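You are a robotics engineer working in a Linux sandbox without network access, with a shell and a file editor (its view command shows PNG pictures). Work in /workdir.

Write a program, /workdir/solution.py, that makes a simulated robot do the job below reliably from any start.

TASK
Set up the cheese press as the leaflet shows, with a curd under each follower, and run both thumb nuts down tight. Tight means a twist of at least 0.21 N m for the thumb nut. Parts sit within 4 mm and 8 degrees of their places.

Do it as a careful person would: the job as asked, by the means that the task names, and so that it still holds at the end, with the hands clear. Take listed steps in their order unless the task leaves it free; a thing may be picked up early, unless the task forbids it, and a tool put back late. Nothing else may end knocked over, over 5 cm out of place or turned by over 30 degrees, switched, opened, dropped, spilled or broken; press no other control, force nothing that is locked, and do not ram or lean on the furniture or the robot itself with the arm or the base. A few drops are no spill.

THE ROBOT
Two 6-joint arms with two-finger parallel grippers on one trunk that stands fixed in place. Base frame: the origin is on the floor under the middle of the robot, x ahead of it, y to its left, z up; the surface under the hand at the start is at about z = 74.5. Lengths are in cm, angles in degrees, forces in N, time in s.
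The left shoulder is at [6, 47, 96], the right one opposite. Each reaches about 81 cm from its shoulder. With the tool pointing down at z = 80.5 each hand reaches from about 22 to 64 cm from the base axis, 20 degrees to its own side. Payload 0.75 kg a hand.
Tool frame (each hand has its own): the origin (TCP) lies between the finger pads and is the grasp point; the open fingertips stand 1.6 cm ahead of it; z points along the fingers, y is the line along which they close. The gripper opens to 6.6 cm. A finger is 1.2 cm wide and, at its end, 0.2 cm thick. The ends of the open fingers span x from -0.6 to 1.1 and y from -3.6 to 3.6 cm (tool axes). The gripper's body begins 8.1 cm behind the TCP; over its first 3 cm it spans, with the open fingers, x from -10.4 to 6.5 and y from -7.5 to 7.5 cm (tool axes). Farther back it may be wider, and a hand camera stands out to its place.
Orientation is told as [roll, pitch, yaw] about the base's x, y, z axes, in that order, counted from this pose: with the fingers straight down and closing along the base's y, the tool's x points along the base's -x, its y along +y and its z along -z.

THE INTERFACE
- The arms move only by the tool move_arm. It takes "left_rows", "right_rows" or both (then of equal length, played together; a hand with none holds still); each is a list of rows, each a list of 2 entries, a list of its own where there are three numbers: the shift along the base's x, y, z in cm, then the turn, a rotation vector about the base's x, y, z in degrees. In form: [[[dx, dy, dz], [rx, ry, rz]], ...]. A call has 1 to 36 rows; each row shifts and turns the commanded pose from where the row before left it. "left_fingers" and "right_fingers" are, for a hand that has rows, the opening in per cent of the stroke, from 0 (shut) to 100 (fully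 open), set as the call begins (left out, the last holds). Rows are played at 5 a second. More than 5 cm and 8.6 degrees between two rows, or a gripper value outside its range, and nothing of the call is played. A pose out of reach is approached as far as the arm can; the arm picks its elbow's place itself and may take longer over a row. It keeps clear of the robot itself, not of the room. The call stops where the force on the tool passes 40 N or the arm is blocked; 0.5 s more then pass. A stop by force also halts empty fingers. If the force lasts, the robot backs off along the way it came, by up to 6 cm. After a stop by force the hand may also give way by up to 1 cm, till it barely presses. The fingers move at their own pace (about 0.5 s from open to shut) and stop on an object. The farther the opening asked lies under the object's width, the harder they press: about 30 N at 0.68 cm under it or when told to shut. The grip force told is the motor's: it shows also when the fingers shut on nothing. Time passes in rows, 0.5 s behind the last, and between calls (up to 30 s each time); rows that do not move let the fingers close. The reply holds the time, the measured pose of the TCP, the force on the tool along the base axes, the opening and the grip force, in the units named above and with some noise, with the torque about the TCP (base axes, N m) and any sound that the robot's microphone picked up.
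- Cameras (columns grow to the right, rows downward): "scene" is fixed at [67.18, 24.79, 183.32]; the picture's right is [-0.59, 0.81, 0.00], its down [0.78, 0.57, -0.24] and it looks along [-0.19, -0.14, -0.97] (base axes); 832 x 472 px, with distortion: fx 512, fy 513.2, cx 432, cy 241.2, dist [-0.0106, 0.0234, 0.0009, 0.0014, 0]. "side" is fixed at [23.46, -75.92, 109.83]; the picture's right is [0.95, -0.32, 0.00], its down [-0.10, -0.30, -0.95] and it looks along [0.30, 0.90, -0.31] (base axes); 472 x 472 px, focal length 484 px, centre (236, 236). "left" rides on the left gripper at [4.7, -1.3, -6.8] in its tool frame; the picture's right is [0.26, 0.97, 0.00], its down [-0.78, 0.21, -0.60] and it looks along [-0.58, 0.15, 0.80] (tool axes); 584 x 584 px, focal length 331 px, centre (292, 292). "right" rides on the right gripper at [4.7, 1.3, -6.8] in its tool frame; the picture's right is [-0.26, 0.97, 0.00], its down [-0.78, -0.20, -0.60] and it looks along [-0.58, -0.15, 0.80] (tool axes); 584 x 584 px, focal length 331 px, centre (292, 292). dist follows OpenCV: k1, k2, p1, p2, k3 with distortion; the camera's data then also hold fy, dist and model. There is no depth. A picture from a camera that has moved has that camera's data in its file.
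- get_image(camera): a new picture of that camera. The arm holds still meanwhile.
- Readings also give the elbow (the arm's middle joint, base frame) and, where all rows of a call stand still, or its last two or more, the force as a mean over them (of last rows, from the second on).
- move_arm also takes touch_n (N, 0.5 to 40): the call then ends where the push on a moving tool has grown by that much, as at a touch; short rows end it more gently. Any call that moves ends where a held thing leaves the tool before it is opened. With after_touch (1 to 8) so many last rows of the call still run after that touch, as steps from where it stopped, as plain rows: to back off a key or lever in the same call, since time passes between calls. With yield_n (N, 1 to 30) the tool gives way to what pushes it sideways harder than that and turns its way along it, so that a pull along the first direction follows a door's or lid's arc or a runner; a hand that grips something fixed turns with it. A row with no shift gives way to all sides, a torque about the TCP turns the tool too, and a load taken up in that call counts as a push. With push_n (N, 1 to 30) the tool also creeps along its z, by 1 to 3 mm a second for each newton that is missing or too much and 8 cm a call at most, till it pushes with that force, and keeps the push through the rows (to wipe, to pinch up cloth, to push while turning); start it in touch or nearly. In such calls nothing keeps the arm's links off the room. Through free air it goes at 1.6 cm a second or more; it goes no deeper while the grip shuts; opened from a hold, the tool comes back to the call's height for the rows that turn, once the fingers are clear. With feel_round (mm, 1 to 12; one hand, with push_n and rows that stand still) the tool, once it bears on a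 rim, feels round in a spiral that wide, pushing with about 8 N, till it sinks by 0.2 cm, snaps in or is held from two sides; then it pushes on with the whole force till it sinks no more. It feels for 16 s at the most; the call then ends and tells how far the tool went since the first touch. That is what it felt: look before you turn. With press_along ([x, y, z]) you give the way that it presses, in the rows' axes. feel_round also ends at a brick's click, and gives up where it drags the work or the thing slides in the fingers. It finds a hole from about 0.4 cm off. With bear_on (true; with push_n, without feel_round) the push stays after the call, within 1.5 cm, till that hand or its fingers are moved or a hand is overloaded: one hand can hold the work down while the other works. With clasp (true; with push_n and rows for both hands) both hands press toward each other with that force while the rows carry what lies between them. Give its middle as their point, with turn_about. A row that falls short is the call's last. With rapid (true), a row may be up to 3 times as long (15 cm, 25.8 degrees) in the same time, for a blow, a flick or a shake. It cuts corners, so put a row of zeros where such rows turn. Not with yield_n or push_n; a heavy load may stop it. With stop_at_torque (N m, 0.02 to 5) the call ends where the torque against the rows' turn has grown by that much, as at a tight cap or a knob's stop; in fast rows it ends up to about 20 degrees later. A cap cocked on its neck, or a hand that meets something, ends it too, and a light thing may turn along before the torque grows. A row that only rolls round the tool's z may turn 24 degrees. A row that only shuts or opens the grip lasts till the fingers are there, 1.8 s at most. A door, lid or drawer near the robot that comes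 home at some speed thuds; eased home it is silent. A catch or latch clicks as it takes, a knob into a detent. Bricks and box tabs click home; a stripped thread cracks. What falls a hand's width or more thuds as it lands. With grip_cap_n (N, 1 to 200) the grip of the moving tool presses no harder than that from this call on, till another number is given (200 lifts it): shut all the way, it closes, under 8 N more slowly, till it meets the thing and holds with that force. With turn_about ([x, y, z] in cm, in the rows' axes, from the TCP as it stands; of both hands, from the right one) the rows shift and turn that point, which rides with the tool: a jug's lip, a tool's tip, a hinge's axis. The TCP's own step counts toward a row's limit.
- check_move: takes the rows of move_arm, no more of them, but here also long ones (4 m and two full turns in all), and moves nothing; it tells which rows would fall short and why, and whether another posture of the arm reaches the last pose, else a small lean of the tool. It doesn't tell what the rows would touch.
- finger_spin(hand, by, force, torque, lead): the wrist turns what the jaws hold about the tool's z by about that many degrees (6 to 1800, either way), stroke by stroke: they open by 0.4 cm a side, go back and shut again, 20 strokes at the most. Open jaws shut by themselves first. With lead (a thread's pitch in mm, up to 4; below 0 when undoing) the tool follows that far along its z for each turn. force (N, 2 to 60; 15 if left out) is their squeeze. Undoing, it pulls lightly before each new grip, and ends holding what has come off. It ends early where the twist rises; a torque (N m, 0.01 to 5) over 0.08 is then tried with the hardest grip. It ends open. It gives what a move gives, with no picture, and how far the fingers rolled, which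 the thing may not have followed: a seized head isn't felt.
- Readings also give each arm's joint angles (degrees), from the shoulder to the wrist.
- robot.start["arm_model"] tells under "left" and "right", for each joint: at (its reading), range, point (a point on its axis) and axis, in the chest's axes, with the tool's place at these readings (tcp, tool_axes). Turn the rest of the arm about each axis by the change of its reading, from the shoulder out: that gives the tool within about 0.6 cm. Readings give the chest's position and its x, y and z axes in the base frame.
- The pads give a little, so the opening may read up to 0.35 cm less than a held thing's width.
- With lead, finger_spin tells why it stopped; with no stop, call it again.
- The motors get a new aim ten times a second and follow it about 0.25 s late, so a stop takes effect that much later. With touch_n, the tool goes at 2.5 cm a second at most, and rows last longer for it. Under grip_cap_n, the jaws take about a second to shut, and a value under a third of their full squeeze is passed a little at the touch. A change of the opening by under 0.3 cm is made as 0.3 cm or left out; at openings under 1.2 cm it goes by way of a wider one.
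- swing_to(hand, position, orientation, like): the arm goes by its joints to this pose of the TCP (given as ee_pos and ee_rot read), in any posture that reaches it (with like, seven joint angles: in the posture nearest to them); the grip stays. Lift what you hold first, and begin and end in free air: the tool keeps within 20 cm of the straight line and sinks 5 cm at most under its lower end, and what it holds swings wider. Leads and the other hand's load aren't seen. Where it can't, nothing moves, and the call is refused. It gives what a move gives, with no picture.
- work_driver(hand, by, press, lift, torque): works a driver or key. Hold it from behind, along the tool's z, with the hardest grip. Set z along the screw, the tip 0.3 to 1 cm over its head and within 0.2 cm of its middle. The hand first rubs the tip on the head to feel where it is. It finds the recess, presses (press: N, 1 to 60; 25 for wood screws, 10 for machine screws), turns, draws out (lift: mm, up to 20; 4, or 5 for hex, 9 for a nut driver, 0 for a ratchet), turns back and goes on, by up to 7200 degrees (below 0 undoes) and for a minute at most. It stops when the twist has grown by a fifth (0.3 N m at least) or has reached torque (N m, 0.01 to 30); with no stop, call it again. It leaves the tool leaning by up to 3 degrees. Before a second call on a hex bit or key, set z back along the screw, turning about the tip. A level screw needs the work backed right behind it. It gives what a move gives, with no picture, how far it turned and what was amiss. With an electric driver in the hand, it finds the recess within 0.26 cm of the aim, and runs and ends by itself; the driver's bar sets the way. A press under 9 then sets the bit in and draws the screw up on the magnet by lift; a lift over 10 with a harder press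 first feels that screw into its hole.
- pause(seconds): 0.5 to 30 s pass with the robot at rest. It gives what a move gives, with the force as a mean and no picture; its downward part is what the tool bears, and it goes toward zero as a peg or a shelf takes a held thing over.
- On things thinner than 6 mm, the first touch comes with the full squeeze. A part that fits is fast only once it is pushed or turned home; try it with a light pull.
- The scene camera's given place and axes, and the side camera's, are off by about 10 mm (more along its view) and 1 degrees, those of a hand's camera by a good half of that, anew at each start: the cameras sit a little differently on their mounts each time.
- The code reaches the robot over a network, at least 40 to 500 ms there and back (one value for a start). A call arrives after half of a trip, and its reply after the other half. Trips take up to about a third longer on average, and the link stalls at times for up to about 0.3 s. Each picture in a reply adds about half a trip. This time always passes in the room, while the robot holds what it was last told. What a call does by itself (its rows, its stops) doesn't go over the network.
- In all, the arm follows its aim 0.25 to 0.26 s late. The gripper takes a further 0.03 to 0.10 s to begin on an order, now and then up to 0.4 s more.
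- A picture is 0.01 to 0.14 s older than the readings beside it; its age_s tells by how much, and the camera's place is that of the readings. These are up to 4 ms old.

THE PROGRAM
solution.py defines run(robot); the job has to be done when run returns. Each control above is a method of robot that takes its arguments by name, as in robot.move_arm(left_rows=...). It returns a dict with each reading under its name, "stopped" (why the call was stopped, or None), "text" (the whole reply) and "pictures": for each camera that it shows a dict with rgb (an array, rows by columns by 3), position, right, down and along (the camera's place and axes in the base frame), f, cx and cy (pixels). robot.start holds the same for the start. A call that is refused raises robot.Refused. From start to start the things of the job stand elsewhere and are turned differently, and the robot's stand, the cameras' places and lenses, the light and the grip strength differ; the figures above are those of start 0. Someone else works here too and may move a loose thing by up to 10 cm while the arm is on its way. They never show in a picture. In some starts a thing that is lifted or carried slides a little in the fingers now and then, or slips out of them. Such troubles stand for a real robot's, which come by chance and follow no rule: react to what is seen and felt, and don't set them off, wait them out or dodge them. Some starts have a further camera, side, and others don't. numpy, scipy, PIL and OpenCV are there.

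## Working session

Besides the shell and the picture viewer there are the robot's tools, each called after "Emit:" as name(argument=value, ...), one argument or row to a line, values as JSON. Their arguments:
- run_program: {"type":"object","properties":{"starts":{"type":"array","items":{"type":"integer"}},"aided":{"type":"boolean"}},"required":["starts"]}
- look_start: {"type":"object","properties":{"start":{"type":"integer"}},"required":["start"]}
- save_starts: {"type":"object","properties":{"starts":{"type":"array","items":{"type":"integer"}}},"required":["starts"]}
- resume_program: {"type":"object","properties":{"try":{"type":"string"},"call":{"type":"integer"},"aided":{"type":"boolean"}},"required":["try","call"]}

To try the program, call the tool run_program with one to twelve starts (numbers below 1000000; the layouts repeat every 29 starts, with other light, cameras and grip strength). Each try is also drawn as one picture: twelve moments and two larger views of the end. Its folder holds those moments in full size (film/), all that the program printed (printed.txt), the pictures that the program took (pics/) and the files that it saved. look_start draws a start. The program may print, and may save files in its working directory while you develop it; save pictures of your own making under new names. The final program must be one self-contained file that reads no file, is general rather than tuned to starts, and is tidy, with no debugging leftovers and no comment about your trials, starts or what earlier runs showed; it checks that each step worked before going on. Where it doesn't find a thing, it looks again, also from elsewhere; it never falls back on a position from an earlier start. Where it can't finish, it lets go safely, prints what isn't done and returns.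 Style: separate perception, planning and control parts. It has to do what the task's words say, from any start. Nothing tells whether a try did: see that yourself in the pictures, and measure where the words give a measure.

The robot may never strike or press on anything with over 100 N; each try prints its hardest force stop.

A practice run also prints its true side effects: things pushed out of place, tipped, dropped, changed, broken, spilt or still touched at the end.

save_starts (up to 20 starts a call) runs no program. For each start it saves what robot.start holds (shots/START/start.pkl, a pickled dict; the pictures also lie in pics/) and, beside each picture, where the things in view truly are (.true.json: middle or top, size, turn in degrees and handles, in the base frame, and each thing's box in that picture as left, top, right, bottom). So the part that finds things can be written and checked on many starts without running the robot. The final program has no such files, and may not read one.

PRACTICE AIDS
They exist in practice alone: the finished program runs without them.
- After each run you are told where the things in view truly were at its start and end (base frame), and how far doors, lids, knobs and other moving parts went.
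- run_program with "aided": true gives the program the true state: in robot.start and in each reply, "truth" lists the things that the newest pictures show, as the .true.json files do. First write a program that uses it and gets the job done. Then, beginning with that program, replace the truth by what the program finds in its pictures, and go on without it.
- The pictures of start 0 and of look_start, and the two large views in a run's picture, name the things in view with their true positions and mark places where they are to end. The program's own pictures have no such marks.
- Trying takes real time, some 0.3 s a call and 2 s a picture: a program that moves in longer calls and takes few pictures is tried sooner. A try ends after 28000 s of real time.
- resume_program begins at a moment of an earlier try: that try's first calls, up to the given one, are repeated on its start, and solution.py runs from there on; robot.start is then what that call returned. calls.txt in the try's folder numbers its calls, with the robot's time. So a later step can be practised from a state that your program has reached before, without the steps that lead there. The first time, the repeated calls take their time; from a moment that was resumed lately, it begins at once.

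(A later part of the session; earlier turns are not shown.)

```bash
cd /workdir && wc -l src/* && cat src/60_skills.py
```

```text
   164 src/00_geometry.py
   256 src/10_shapes.py
   217 src/20_calibration.py
   136 src/25_fit.py
   267 src/30_search.py
   386 src/40_planning.py
    85 src/45_base.py
   189 src/50_control.py
   308 src/60_skills.py
   121 src/70_job.py
   106 src/90_dev.py
  2235 total


class Worker:
    """Carries out plans with the rig, checks them by eye and keeps the scene up to date."""

    def __init__(self, rig, scene, seats):
        self.rig, self.scene, self.seats = rig, scene, seats
        self.base_heights = {}

    def arm_of(self, eye):
        return self.rig.arms[self.rig.eyes.index(eye)]

    def surroundings(self, arm, *but):
        """All that may be in an arm's way or in its camera's: the things and the other hand."""
        hands = [Thing(GRIPPER, other.tool) for other in self.rig.arms if other is not arm]
        return Scene(self.scene.table, self.scene.without(*but).things + hands)

    def travel(self, arm, goal, **options):
        load = arm.hold.local(arm.load.shape.skin[::len(arm.load.shape.skin) // 150 + 1]) if arm.load else ()
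        route = plan_route(self.surroundings(arm, arm.load), arm.eye, arm.told, arm.eye.told_joints(goal), arm.opening, load)
        self.rig.play({arm: arm.through(route, 2.6 if arm.load else 3.6)}, **options)

    def park(self, arm):
        rest = rest_pose(arm.kinematics)
        if norm(arm.tool.p - rest.p) > 4:
            self.travel(arm, rest)

    def measure(self, arm, thing, views, doubt=0.6, need=SEEN, fixed=False):
        """Measures a thing anew."""
        if not refit(thing, Guess.resting(thing, doubt), views, self.surroundings(arm, thing).things, need, fixed):
            raise Setback(f"the {thing.kind.name} is not where it was")

    def measure_base(self, arm, views, doubt=0.6, need=GLIMPSED):
        """Measures the base anew. Each arm has it at a slightly different height, and starts from its own."""
        base, before = self.seats[0].part, self.seats[0].part.pose
        base.pose = Pose([*before.p[:2], self.base_heights.get(arm, before.p[2])], before.R)
        self.measure(arm, base, views, doubt, need)
        self.base_heights[arm] = base.pose.p[2]
        self.carry_along(before)

    def carry_along(self, before):
        """What is seated in the press goes with the base, which stood at before."""
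        for seat in self.seats[1:]:
            if seat.part:
                seat.part.pose = self.seats[0].part.pose @ before.inverse() @ seat.part.pose

    def measure_load(self, arm, view):
        """Sees how the load lies in the fingers."""
        seen = Thing(SQUEEZED_CURD if arm.load.kind is CURD else arm.load.kind, arm.load.pose)
        if not refit(seen, Guess.held(seen, arm.tool), [view], self.surroundings(arm, arm.load).things, GLIMPSED):
            raise Setback(f"the {seen.kind.name} is not in the fingers")
        arm.load.pose, arm.hold = seen.pose, seen.pose.inverse() @ arm.tool

    def measure_seat(self, arm, seat, views, doubt=0.6):
        if seat.host:
            self.measure_base(arm, views, doubt)
        if seat.host and seat.host.host:
            self.measure(arm, seat.host.part, views, doubt, GLIMPSED, fixed=True)

    def reach(self, take):
        """Brings the open fingers round a thing, looking at it twice on the way."""
        arm, grip, planned = self.arm_of(take.eye), GRIPS[take.thing.kind], take.tool
        self.rig.fingers([arm], Hand.OPEN)
        self.travel(arm, take.tool.backed(LOOK_BACK))
        views = [self.rig.look(arm)]
        self.measure(arm, take.thing, views)
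        if span(planned, take.tool) > 2 or norm(planned.p - take.tool.p) > 0.8:
            raise Setback(f"the {take.thing.kind.name} has been moved")
        self.rig.move(arm, take.tool.backed(3.0))
        views.append(self.rig.look(arm))
        self.measure(arm, take.thing, views, 0.3)
        self.rig.fingers([arm], grip.opening)
        tips = np.array([(Hand.PAD_X, end * grip.width / 2, Hand.TIP) for end in ENDS])
        self.rig.move(arm, take.tool.backed(1.6), 1.0)
        self.rig.settle(arm, take.tool.backed(1.6), tips, 0.15)
        self.rig.move(arm, take.tool.shifted(-0.05 * Z), 0.6, free=False)
        for _ in range(3):
            if norm(arm.tool(tips) - take.tool(tips)).max() > 0.25:
                self.rig.play({arm: [arm.told + arm.nudge(take.tool, tips)]}, free=False)
        off = take.tool.local(arm.tool(tips)) - tips
        if norm(off[:, :2]).max() > 0.5 or not -0.5 < off[:, 2].mean() < 0.9:
            raise Setback(f"the fingers do not get round the {take.thing.kind.name}")

    def clench(self, arms, kind):
        grip = GRIPS[kind]
        self.rig.fingers(arms, 0, grip.force)
        for _ in range(3):
            if not grip.give and all(arm.opening < grip.width + 0.1 for arm in arms):
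                break
            self.rig.call("pause", seconds=0.5)
        if not all(self.grips(arm, kind) for arm in arms):
            raise Setback(f"the fingers have missed the {kind.name}")

    @staticmethod
    def grips(arm, kind):
        """Whether the fingers stand as they do on a part of this kind."""
        grip = GRIPS[kind]
        return max(grip.width - grip.give - 0.6, 0.1) < arm.opening < grip.width - grip.give + 0.5

    def pick(self, take):
        """Takes a thing up and returns the take as it has turned out."""
        arm, thing = self.arm_of(take.eye), take.thing
        self.reach(take)
        self.clench([arm], thing.kind)
        thing.pose = thing.pose @ take.turn
        off_centre = arm.tool.local(thing.pose(GRIPS[thing.kind].point * (0, 1, 1) + X * take.hold.p[0]))[1]
        arm.load, arm.hold = thing, thing.pose.inverse() @ arm.tool.shifted(off_centre * arm.tool.R[:, 1])
        self.lift_clear(arm)
        self.measure_load(arm, self.rig.look(arm))
        return Take(0, arm.eye, thing, Pose(), arm.hold, take.risk)

    def lift(self, arm, height):
        goal = arm.tool.shifted(height * Z)
        for _ in range(3):
            if goal.p[2] - arm.tool.p[2] > 0.6:
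                self.rig.move(arm, goal, 0.8)

    def lift_clear(self, arm):
        """Lifts the load straight up, till it is out of whatever it stands on or in."""
        for _ in range(4):
            self.lift(arm, 2.2)
            if min(map(arm.load.gap, self.scene.without(arm.load).things)) > 0.4:
                break

    def put(self, carry):
        """Brings the load into its seat, lets it go and sees where it has come to rest."""
        arm, seat, thing = self.arm_of(carry.take.eye), carry.seat, carry.take.thing

        def tool(height):
            return (seat.pose @ carry.turn).shifted(Z * height) @ arm.hold

        self.travel(arm, tool(seat.entry + HOVER))
        if seat.host:
            self.thread(arm, seat, tool)
        if seat.host and thing.kind is NUT:
            seat.run = min(Arm.ROLL_END - arm.told[5], 270)
            self.rig.roll(arm, seat.run, 0)
        else:
            self.lower(arm, tool, seat.release(arm.hold))
        thing.pose = Pose((seat.pose @ carry.turn).p, thing.pose.R if thing.kind is NUT else (seat.pose @ carry.turn).R)
        self.let_go([arm], thing.kind)
        self.rig.move(arm, arm.tool.backed(LOOK_BACK), 1.3)
        self.rig.fingers([arm], Hand.OPEN)
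        views = [self.rig.look(arm)]
        self.measure_seat(arm, seat, views, 0.4)
        self.measure(arm, thing, views)

    def put_aside(self, thing):
        """Takes a thing out of the way, to a free spot."""
        takes = find_takes(self.scene, self.rig.eyes, thing)
        if not takes:
            raise Setback(f"a {thing.kind.name} lies in the way and cannot be taken")
        take = min(takes, key=lambda take: take.cost)
        self.clear_way_for(take.eye)
        self.put(plan_set_down(self.scene, self.pick(take)))

    def lower(self, arm, tool, height):
        """Lowers the load to a height above its seat; tool gives the tool's pose for such a height."""
        for _ in range(2):
            if arm.tool.p[2] - tool(height).p[2] > 0.35:
                self.rig.move(arm, tool(height - 0.1), 0.7, free=False)

    def thread(self, arm, seat, tool):
        """Gets the load started in the mouth of its seat; tool gives the tool's pose for a height above the seat."""
        depth = min(seat.entry - seat.release(arm.hold), 1.2)
        for aside in (0, 0, 0.12, -0.12):
            self.aim(arm, seat, tool, aside)
            for beyond in (0.3, 0.8, 1.4):
                self.rig.press(arm, arm.tool.p[2] - tool(seat.entry - depth).p[2] + beyond)
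                if arm.tool.p[2] < tool(seat.entry - 0.7 * depth + 0.18).p[2]:
                    return
            self.lift(arm, tool(seat.entry + HOVER).p[2] - arm.tool.p[2])
        raise Setback(f"the {seat.kind.name} does not go into its place")

    def aim(self, arm, seat, tool, aside):
        """Brings the load from its hover to just above the mouth of its seat, aside along the line of sight."""
        views = []
        for height, doubt in ((HOVER, 0.6), (0.9, 0.3)):
            if span(arm.tool, tool(seat.entry + height)) > 1:
                self.rig.move(arm, tool(seat.entry + height), 1.0)
            views.append(self.rig.look(arm))
            self.measure_load(arm, views[-1])
            self.measure_seat(arm, seat, views, doubt)
        ends = ENDS if seat.kind.period == OBLONG else (0,)
        mouth = arm.hold.local([X * end * 0.82 * seat.kind.shape.radius for end in ends])
        goal = tool(seat.entry).shifted(aside * unit((arm.tool.p - views[-1].camera.p) * (1, 1, 0)))
        above = arm.eye.tool(arm.eye.told_joints(goal) - 0.45 * Arm.SHOULDER)
        self.rig.move(arm, above, 1.0)
        self.rig.settle(arm, above, mouth, 0.05)

    def let_go(self, arms, kind):
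        for arm in arms:
            arm.load = None
        self.rig.fingers(arms, GRIPS[kind].width + RELEASE)

    def tighten(self, seat):
        """Runs a nut down onto its spring, stroke by stroke, and returns the twist that it then bears."""
        nut = seat.part
        nut.pose = level_pose(nut.pose.p, nut.pose.yaw)
        take = plan_turning(self.rig.eyes, nut)
        arm = self.clear_way_for(take.eye)
        self.reach(take)
        resists = seat.run > NUT_RUN - 250
        for _ in range(24):
            twist = self.twist_home(arm, nut) if resists else 0
            if twist > TIGHT:
                break
            resists = self.stroke(arm, seat)
            self.follow_nut(arm, seat, take.hold)
        self.rig.move(arm, arm.tool.backed(LOOK_BACK), 1.3)
        self.rig.fingers([arm], Hand.OPEN)
        views = [self.rig.look(arm)]
        self.measure_base(arm, views, 1.0)
        self.measure(arm, nut, views, fixed=True)
        if twist <= TIGHT or nut.pose.p[2] > seat.pose.p[2] - NUT_TRAVEL + 0.4:
            raise Setback("the thumb nut does not run down")
        return twist

    def stroke(self, arm, seat):
        """Turns a nut with a grip that can slip, slowly near the end of its run, and tells whether it has resisted."""
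        nut, opening = seat.part, GRIPS[NUT].opening
        most, pace = (270, 23.5) if seat.run < NUT_RUN - 550 else (135, 4)
        self.rig.roll(arm, -45 * max(0, np.ceil((arm.told[5] + most - Arm.ROLL_END) / 45)), opening)
        start = arm.told[5]
        self.rig.roll(arm, most, 0, 12, pace, stop_at_torque=0.1)
        stopped = self.rig.reply["stopped"]
        if not stopped and not self.grips(arm, NUT):
            raise Setback("the fingers have missed the thumb nut")
        self.rig.fingers([arm], opening)
        nut.pose, seat.run = screwed(nut.pose, arm.told[5] - start), seat.run + arm.told[5] - start
        if stopped:
            self.rig.anchor(arm)
        return bool(stopped)

    def follow_nut(self, arm, seat, hold):
        """Keeps the open fingers round a nut, which sinks and may drag the press a little."""
        nut, before = seat.part, seat.part.pose
        guess = Guess(nut.pose, (0.4, 0.4, 0.15), (1, 1, 12), NUT.shape.middle)
        if not refit(nut, guess, [self.rig.look(arm)], self.surroundings(arm, nut).things, GLIMPSED, fixed=True):
            raise Setback("the thumb nut is not between the fingers")
        for thing in [seat.part for seat in self.seats if seat.part not in (None, nut)]:
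            thing.pose = thing.pose.shifted((nut.pose.p - before.p) * (1, 1, 0))
        goal = Pose(nut.pose.p + hold.p, swing(arm.tool.axis, -Z) @ arm.tool.R)
        for _ in range(2):
            if norm(goal.p - arm.tool.p) > 0.2:
                self.rig.play({arm: [arm.told + arm.nudge(goal, np.zeros((1, 3)))]}, free=False)

    def twist_home(self, arm, nut):
        """Turns a nut on in small steps with the hardest grip. Returns the greatest twist beyond the wrist's friction."""
        opening = GRIPS[NUT].opening
        self.rig.roll(arm, -45 * (arm.told[5] > Arm.ROLL_END - 70) - 3, opening)
        friction, twist, greatest, start = max(self.rig.roll(arm, 3, opening), 0.04), 0, 0, arm.told[5]
        while greatest < 1.5 * TIGHT and arm.kinematics.joints(arm.command)[5] < start + 40:
            twist = self.rig.roll(arm, np.clip(8 * (1.7 * TIGHT - twist), 0.7, 2), 0) - friction
            greatest = max(greatest, twist)
        self.rig.fingers([arm], opening)
        nut.pose = screwed(nut.pose, arm.told[5] - start)
        return greatest if greatest > 1.25 * TIGHT else 0

    def clear_way_for(self, eye):
        """Parks the other arm and returns the one with this eye."""
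        for arm in self.rig.arms:
            if arm.eye is not eye:
                self.park(arm)
        return self.arm_of(eye)

    def free_hands(self):
        """Gets the hands out of the work, and sets down what they still hold."""
        for arm in self.rig.arms:
            if arm.load and self.grips(arm, arm.load.kind):
                self.lift_clear(arm)
                self.put(plan_set_down(self.scene, Take(0, arm.eye, arm.load, Pose(), arm.hold, 0)))
            elif arm.load or self.surroundings(arm).clearance(arm.tool(Hand.points(arm.opening)[0])).min() < 2.5:
                self.scene.things = self.scene.without(arm.load).things
                arm.load = None
                self.rig.fingers([arm], min(arm.opening + RELEASE, Hand.OPEN))
                self.rig.move(arm, arm.tool.backed(4), 1.0, free=False)
        for arm in self.rig.arms:
            self.park(arm)
        self.rig.fingers(self.rig.arms, Hand.OPEN)

    def move_base(self):
        """Lifts the base by its collars with both hands to where both can work on it."""
        base, arms = self.seats[0].part, self.rig.arms
        goal, lift, holds = plan_base_move(self.scene, self.rig.eyes, base)
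        for arm, hold in zip(arms, holds):
            self.reach(Take(0, arm.eye, base, Pose(), hold, 0))
        self.clench(arms, BASE)
        start = level_pose(base.pose.p, base.pose.yaw)
        holds = [start.inverse() @ arm.tool for arm in arms]

        def follow(poses, free=True):
            self.rig.play({arm: [arm.eye.told_joints(pose @ hold) for pose in poses] for arm, hold in zip(arms, holds)}, free)

        try:
            for rows in (6, 2):
                follow([start.shifted(Z * lift * (1 - (rows - 2) / 4 * (1 - share))) for share in eased(rows)])
            follow(base_way(start, goal, lift, int(span(start, goal) / 1.4) + 8)[1:])
        finally:
            now = (arms[0].tool @ holds[0].inverse()).toward(arms[1].tool @ holds[1].inverse(), 0.5)
            base.pose = level_pose([*now.p[:2], start.p[2]], now.yaw)
            follow([base.pose.shifted(Z * (lift - (lift + 0.5) * share)) for share in eased(2 * lift)
                    if lift - (lift + 0.5) * share < now.p[2] - start.p[2]] or [base.pose], free=False)
            self.let_go(arms, BASE)
        self.rig.play({arm: arm.line(arm.tool.backed(LOOK_BACK), 1.3) for arm in arms})
        self.rig.fingers(arms, Hand.OPEN)
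        for arm in arms:
            self.measure_base(arm, [self.rig.look(arm)], 1.0, SEEN)
```

```bash
cd /workdir && cat src/70_job.py && cat src/90_dev.py
```

```text
# ======================================================================================
# THE JOB
# ======================================================================================

class Job:
    """Works through the leaflet, and takes stock anew after each setback."""

    SETBACKS, STEPS = 12, 45

    def __init__(self, robot):
        self.rig, self.worker, self.refusal = Rig(robot), None, robot.Refused
        self.laps, self.steps, self.tries, self.turned = 0, 0, 0, []

    def survey(self):
        """Pictures of the whole table."""
        arms, views = self.rig.arms, []
        for poses in zip(*[survey_poses(arm.kinematics, self.laps) for arm in arms]):
            self.rig.play({arm: arm.through([arm.told, arm.eye.told_joints(pose)], 3.6) for arm, pose in zip(arms, poses)})
            views += [self.rig.look(arm) for arm in arms]
        self.laps += 1
        return views

    def get_bearings(self):
        """Calibrates the arms and finds the table and all that is on it."""
        self.rig.anchor(*self.rig.arms)
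        views = []
        for _ in range(3):
            views += self.survey()
            if calibrate(views) > 60:
                relief, things = Relief(views), []
                for kind in KINDS:
                    things += search(kind, kind.count, views, relief, things)
                scene = Scene(relief.table(), things)
                if not scene.lacks():
                    things += fittings(scene.of(BOARD), scene.of(BAR)[0])
                    self.worker = Worker(self.rig, scene, leaflet_seats(scene.of(BASE)[0]))
                    return
        raise Setback("the parts are not all to be seen")

    def take_stock(self):
        """Checks what is known against new pictures, and looks for what is no longer where it was."""
        worker, scene, views = self.worker, self.worker.scene, []
        worker.free_hands()
        for _ in range(3):
            views += self.survey()
            relief = Relief(views)
            worker.carry_along(find_base_again(worker.seats[0].part, views, relief, scene.things))
            review(scene, worker.seats, views, relief)
            if not scene.lacks():
                return
        raise Setback(f"a {scene.lacks()[0].name} is not to be seen")

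    def fill(self, seat):
        """Carries a part into a seat or nearer to it. With each try it ventures farther from the plan that seems best."""
        worker, scene, eyes = self.worker, self.worker.scene, self.rig.eyes
        loose = [thing for thing in scene.things if thing.kind in GRIPS and all(thing is not other.part for other in worker.seats)]
        in_the_way = list(filter(seat.is_blocked_by, loose))
        if any(thing.kind is not seat.kind for thing in in_the_way):
            return worker.put_aside(max(in_the_way, key=lambda thing: thing.middle[2]))
        loose = in_the_way or [thing for thing in loose if thing.kind is seat.kind]
        choices, dice = [find_takes(scene, eyes, thing) for thing in loose], np.random.default_rng(self.steps)
        for take in itertools.chain(*choices):
            take.cost += max(self.tries - 1, 0) * dice.random()
        carry = plan_carry(scene, eyes, choices, seat)
        worker.clear_way_for(carry.take.eye)
        take = worker.pick(carry.take)
        carry = plan_direct(scene, [take], carry.seat)
        if carry.take is None:
            carry = plan_carry(scene, eyes, [[take]], seat)
        worker.put(carry)
        if seat.holds(take.thing):
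            seat.part, self.tries = take.thing, 0

    def next_step(self):
        """Does what is due. The first nut is tried once more when the second is tight."""
        seats = self.worker.seats
        empty = [seat for seat in seats if not seat.part]
        self.steps, self.tries = self.steps + 1, self.tries + 1
        if not seats[1].part and base_awkwardness(self.rig.eyes, [seats[0].part.pose])[0] > 25:
            self.worker.move_base()
        elif empty:
            self.fill(empty[0])
        else:
            self.turned.append(self.worker.tighten(seats[-2 + len(self.turned) % 2]))

    def left_to_do(self):
        if not self.worker:
            return ["the parts are not found, so nothing is set up"]
        missing = [f"a {seat.kind.name} is not in its place" for seat in self.worker.seats if not seat.part]
        return missing + ["the thumb nuts are not both known to be tight"] * (len(self.turned) < 3)

    def do(self):
        for setbacks in range(self.SETBACKS):
            try:
                if not self.worker:
                    self.get_bearings()
                elif setbacks:
                    self.take_stock()
                while self.left_to_do() and self.steps < self.STEPS:
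                    self.next_step()
                break
            except (Setback, self.refusal) as setback:
                print(f"Setback: {setback}")
        self.stand_clear()
        if self.left_to_do():
            print("Not done: " + "; ".join(self.left_to_do()))
        else:
            print("The press is set up; the nuts bore {:.2f} and {:.2f} N m.".format(*self.turned[1:]))

    def stand_clear(self):
        for _ in range(3 if self.worker else 0):
            try:
                return self.worker.free_hands()
            except (Setback, self.refusal) as setback:
                print(f"Setback: {setback}")


def run(robot):
    Job(robot).do()


# ---------------- practice harness (not part of the final program) ----------------
import pickle as _pickle, time as _time, traceback as _tb, os as _os, glob as _glob, copy as _copy
np.set_printoptions(precision=2, suppress=True, linewidth=200)
_LOGF = open("dev.txt", "w")
def dbg(*a): print(*a, file=_LOGF, flush=True)
class _Spy:
    def __init__(s, robot): s._r = robot; s.start = robot.start; s.Refused = robot.Refused; s.log = []; s.truth = robot.start.get("truth"); s.time = robot.start.get("time", 0); s.pics = 0; s.offset = 0
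    def _strip(s, o):
        d = dict(o); d["pictures"] = {c: {k: v for k, v in p.items() if k != "rgb"} for c, p in o.get("pictures", {}).items()}
        return d
    def __getattr__(s, name):
        f = getattr(s._r, name)
        def call(**k):
            try: o = f(**k)
            except s.Refused as e: dbg("REFUSED", name, e); raise
            s.log.append((name, k, s._strip(o)))
            if o.get("truth"): s.truth = o["truth"]
            s.time = o.get("time", s.time)
            extra = {a: b for a, b in o.items() if not a.startswith(("left_", "right_", "chest", "left joints", "right joints")) and a not in ("text", "time", "pictures", "truth", "stopped", "taken", "stops so far") and not a.startswith("stopped")}
            if o.get("stopped") or extra: dbg("  !call", len(s.log), name, "t", s.time, "stopped:", (o.get("stopped") or "")[:90], extra or "")
            return o
        return call
def _registry():
    reg = {k: v for k, v in globals().items() if isinstance(v, (Kind, type)) and not k.startswith("_")}
    reg.update({k + ".shape": v.shape for k, v in reg.items() if isinstance(v, Kind)}); reg["SPY"] = SPY; reg["REFUSED"] = SPY.Refused
    return reg
def _dump(obj, name):
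    ids = {id(v): k for k, v in _registry().items() if getattr(v, "__module__", "") != "builtins" and (not isinstance(v, type) or v.__module__ == Pose.__module__) or k == "REFUSED"}
    class P(_pickle.Pickler):
        def persistent_id(s, o): return ids.get(id(o))
    with open(name, "wb") as f: P(f).dump(obj)
def _load(name):
    reg = _registry()
    class U(_pickle.Unpickler):
        def persistent_load(s, k): return reg[k]
    return U(open(name, "rb")).load()
def _wrap(owner, name, after=None, before=None):
    f = owner[name] if isinstance(owner, dict) else getattr(owner, name)
    def g(*a, **k):
        memo = before(*a, **k) if before else None
        r = f(*a, **k)
        if after: after(r, memo, *a, **k)
        return r
    owner.__setitem__(name, g) if isinstance(owner, dict) else setattr(owner, name, g)
def _tag(): return "[%d %.0fs]" % (len(SPY.log), SPY.time)
_FITS = []
def _light(v): w = _copy.copy(v); w.rgb = None; return w
def _refit_after(r, memo, thing, doubt, views, others, need, fixed=False):
    d = thing.middle - memo(thing.shape.middle)
    dbg("    fit#%d %-9s n%d sup %.2f moved %s turned %s tilt %.1f at %s%s" % (len(_FITS), thing.kind.name, len(views), thing.support, d, rotation_vector(thing.pose.R @ memo.R.T).round(1), thing.pose.tilt, thing.middle, "" if r else " FAILED"))
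    _FITS.append((thing.kind, memo, thing.pose, [_light(v) for v in views], [_copy.copy(o) for o in others], doubt, None))
def _look_after(view, memo, rig, arm): SPY.pics += 1; view.index = len(SPY.log)
def _settle_after(r, memo, rig, arm, goal, points, tolerance):
    dbg("    settle %s: %d calls, miss %.2f -> %.2f off %s rot %s" % (arm.hand, len(SPY.log) - memo[0], memo[1], norm(arm.miss(arm.told, goal, points)[:-3]), (arm.tool(points) - goal(points)).mean(0), rotation_vector(arm.tool.R @ goal.R.T).round(1)))
_PLAYS = []
def _play_after(r, memo, rig, paths, free=True, **o):
    for arm, path in paths.items():
        _PLAYS.append((arm.hand, free, bool(arm.load), memo[arm.hand][0], path, memo[arm.hand][1], arm.told, len(SPY.log)))
        t = arm.eye.tool(path[-1])
        if not free or norm(arm.tool.p - t.p) > 0.45: dbg("    play %s %s rows %d free %s at %s off %s F %s" % (_tag(), arm.hand, len(path), free, arm.tool.p, arm.tool.p - t.p, rig.reply.get(arm.hand + "_contact_force")))
def _step_before(job, *a):
    job.calls = SPY.offset + len(SPY.log)
    _dump(job, "ck_%d.pkl" % job.calls); dbg("checkpoint", job.calls, "time", SPY.time, "cpu %.0f" % _time.process_time())
def _bearings_after(r, memo, job):
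    for t in job.worker.scene.things: dbg("  %-14s %s yaw %.0f tilt %.0f sup %.2f" % (t.kind.name, t.middle, t.pose.yaw, t.pose.tilt, getattr(t, "support", 0)))
    dbg("  table", job.worker.scene.table.min_bound, job.worker.scene.table.max_bound)
    for e in job.rig.eyes: dbg("  errors", e.errors)
def _hold(t): return "%s lean %.0f roll %.0f p %s" % (t.thing.kind.name, 180 - t.hold.tilt, np.degrees(np.arcsin(t.hold.R[2, 1])), t.hold.p)
_G = globals()
_wrap(_G, "refit", _refit_after, lambda thing, *a, **k: thing.pose)
_wrap(_G, "calibrate", lambda r, m, views: (dbg("calibrate", r), _dump([_light(v) for v in views], "survey_%d.pkl" % len(SPY.log))))
_wrap(Rig, "look", _look_after)
_wrap(Rig, "play", _play_after, lambda rig, paths, *a, **k: {arm.hand: (arm.told, arm.commands(p)[1]) for arm, p in paths.items()})
_wrap(Rig, "settle", _settle_after, lambda rig, arm, goal, points, tolerance: (len(SPY.log), norm(arm.miss(arm.told, goal, points)[:-3])))
_wrap(Worker, "reach", before=lambda w, t: dbg(_tag(), "REACH", w.arm_of(t.eye).hand, _hold(t), "cost %.1f tool tilt %.0f" % (t.cost, 180 - t.tool.tilt)))
_wrap(Worker, "clench", lambda r, m, w, arms, kind: dbg("    width", [(a.opening, w.rig.reply[a.hand + "_finger_force"]) for a in arms]))
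_wrap(Worker, "put", lambda r, m, w, c: dbg("    PUT off", c.seat.pose.local(c.take.thing.pose.p), "tilt %.1f" % c.take.thing.pose.tilt), lambda w, c: dbg(_tag(), "PUT", _hold(c.take), "to", c.seat.pose.p, "" if c.seat.host else "RELAY", "cost %.1f" % c.cost))
_wrap(Job, "next_step", before=_step_before)
_wrap(Job, "get_bearings", _bearings_after); _wrap(Job, "take_stock", _bearings_after, _step_before)
_wrap(Rig, "roll", lambda r, m, rig, arm, by, opening, *a, **k: dbg("    roll %.1f open %.1f -> j6 %.1f twist %.2f w %.2f F %s" % (by, opening, arm.told[5], r, arm.opening, rig.reply[arm.hand + "_contact_force"])))
_wrap(Worker, "tighten", lambda r, m, w, s: dbg("    TIGHT %.2f off" % r, s.pose.local(s.part.pose.p)), lambda w, s: dbg(_tag(), "TIGHTEN"))
_wrap(_G, "identify", lambda r, m, kind, pose, *a: dbg("    identify", kind.name, pose.p, "->", r and "%s %.2f" % (r.middle, r.support)))
def _setback_init(s, text): Exception.__init__(s, text); dbg(_tag(), "SETBACK", text); _save()
Setback.__init__ = _setback_init
def _save(): _pickle.dump((SPY._strip(SPY.start), SPY.log), open("log.pkl", "wb")); _dump(_FITS, "fits.pkl"); _dump(_PLAYS, "plays.pkl")
def _resumed(robot):
    for line in open("/workdir/resume.txt").read().split():
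        for ck in _glob.glob("/workdir/runs/%s/ck_*.pkl" % line):
            job = _load(ck)
            if -0.06 < robot.start["time"] - job.rig.reply["time"] < 2.5 and all(norm(np.subtract(job.rig.reply[h + "_ee_pos"], robot.start[h + "_ee_pos"])) < 0.4 for h in HANDS):
                dbg("resumed", ck); SPY.offset = job.calls
                for k, v in dict(steps=0, tries=0, turned=[], laps=1).items(): vars(job).setdefault(k, v)
                job.refusal = robot.Refused; return job
    raise RuntimeError("no checkpoint for time %s" % robot.start.get("time"))
_main = _G.get("experiment", lambda job: job.do())
def run(robot):
    global SPY
    SPY = _Spy(robot); t0 = _time.time()
    try: _main(_resumed(robot) if robot.start.get("time", 1) > 0 else Job(SPY))
    except Exception: dbg("\n".join(l for l in _tb.format_exc().splitlines() if "File" in l and " in g" not in l or not l.startswith(" "))); print(_tb.format_exc().splitlines()[-1])
    finally:
        dbg("real s", round(_time.time() - t0), "cpu", round(_time.process_time()), "sim", SPY.time, "pics", SPY.pics)
        _save()
Job.SETBACKS = 5
```

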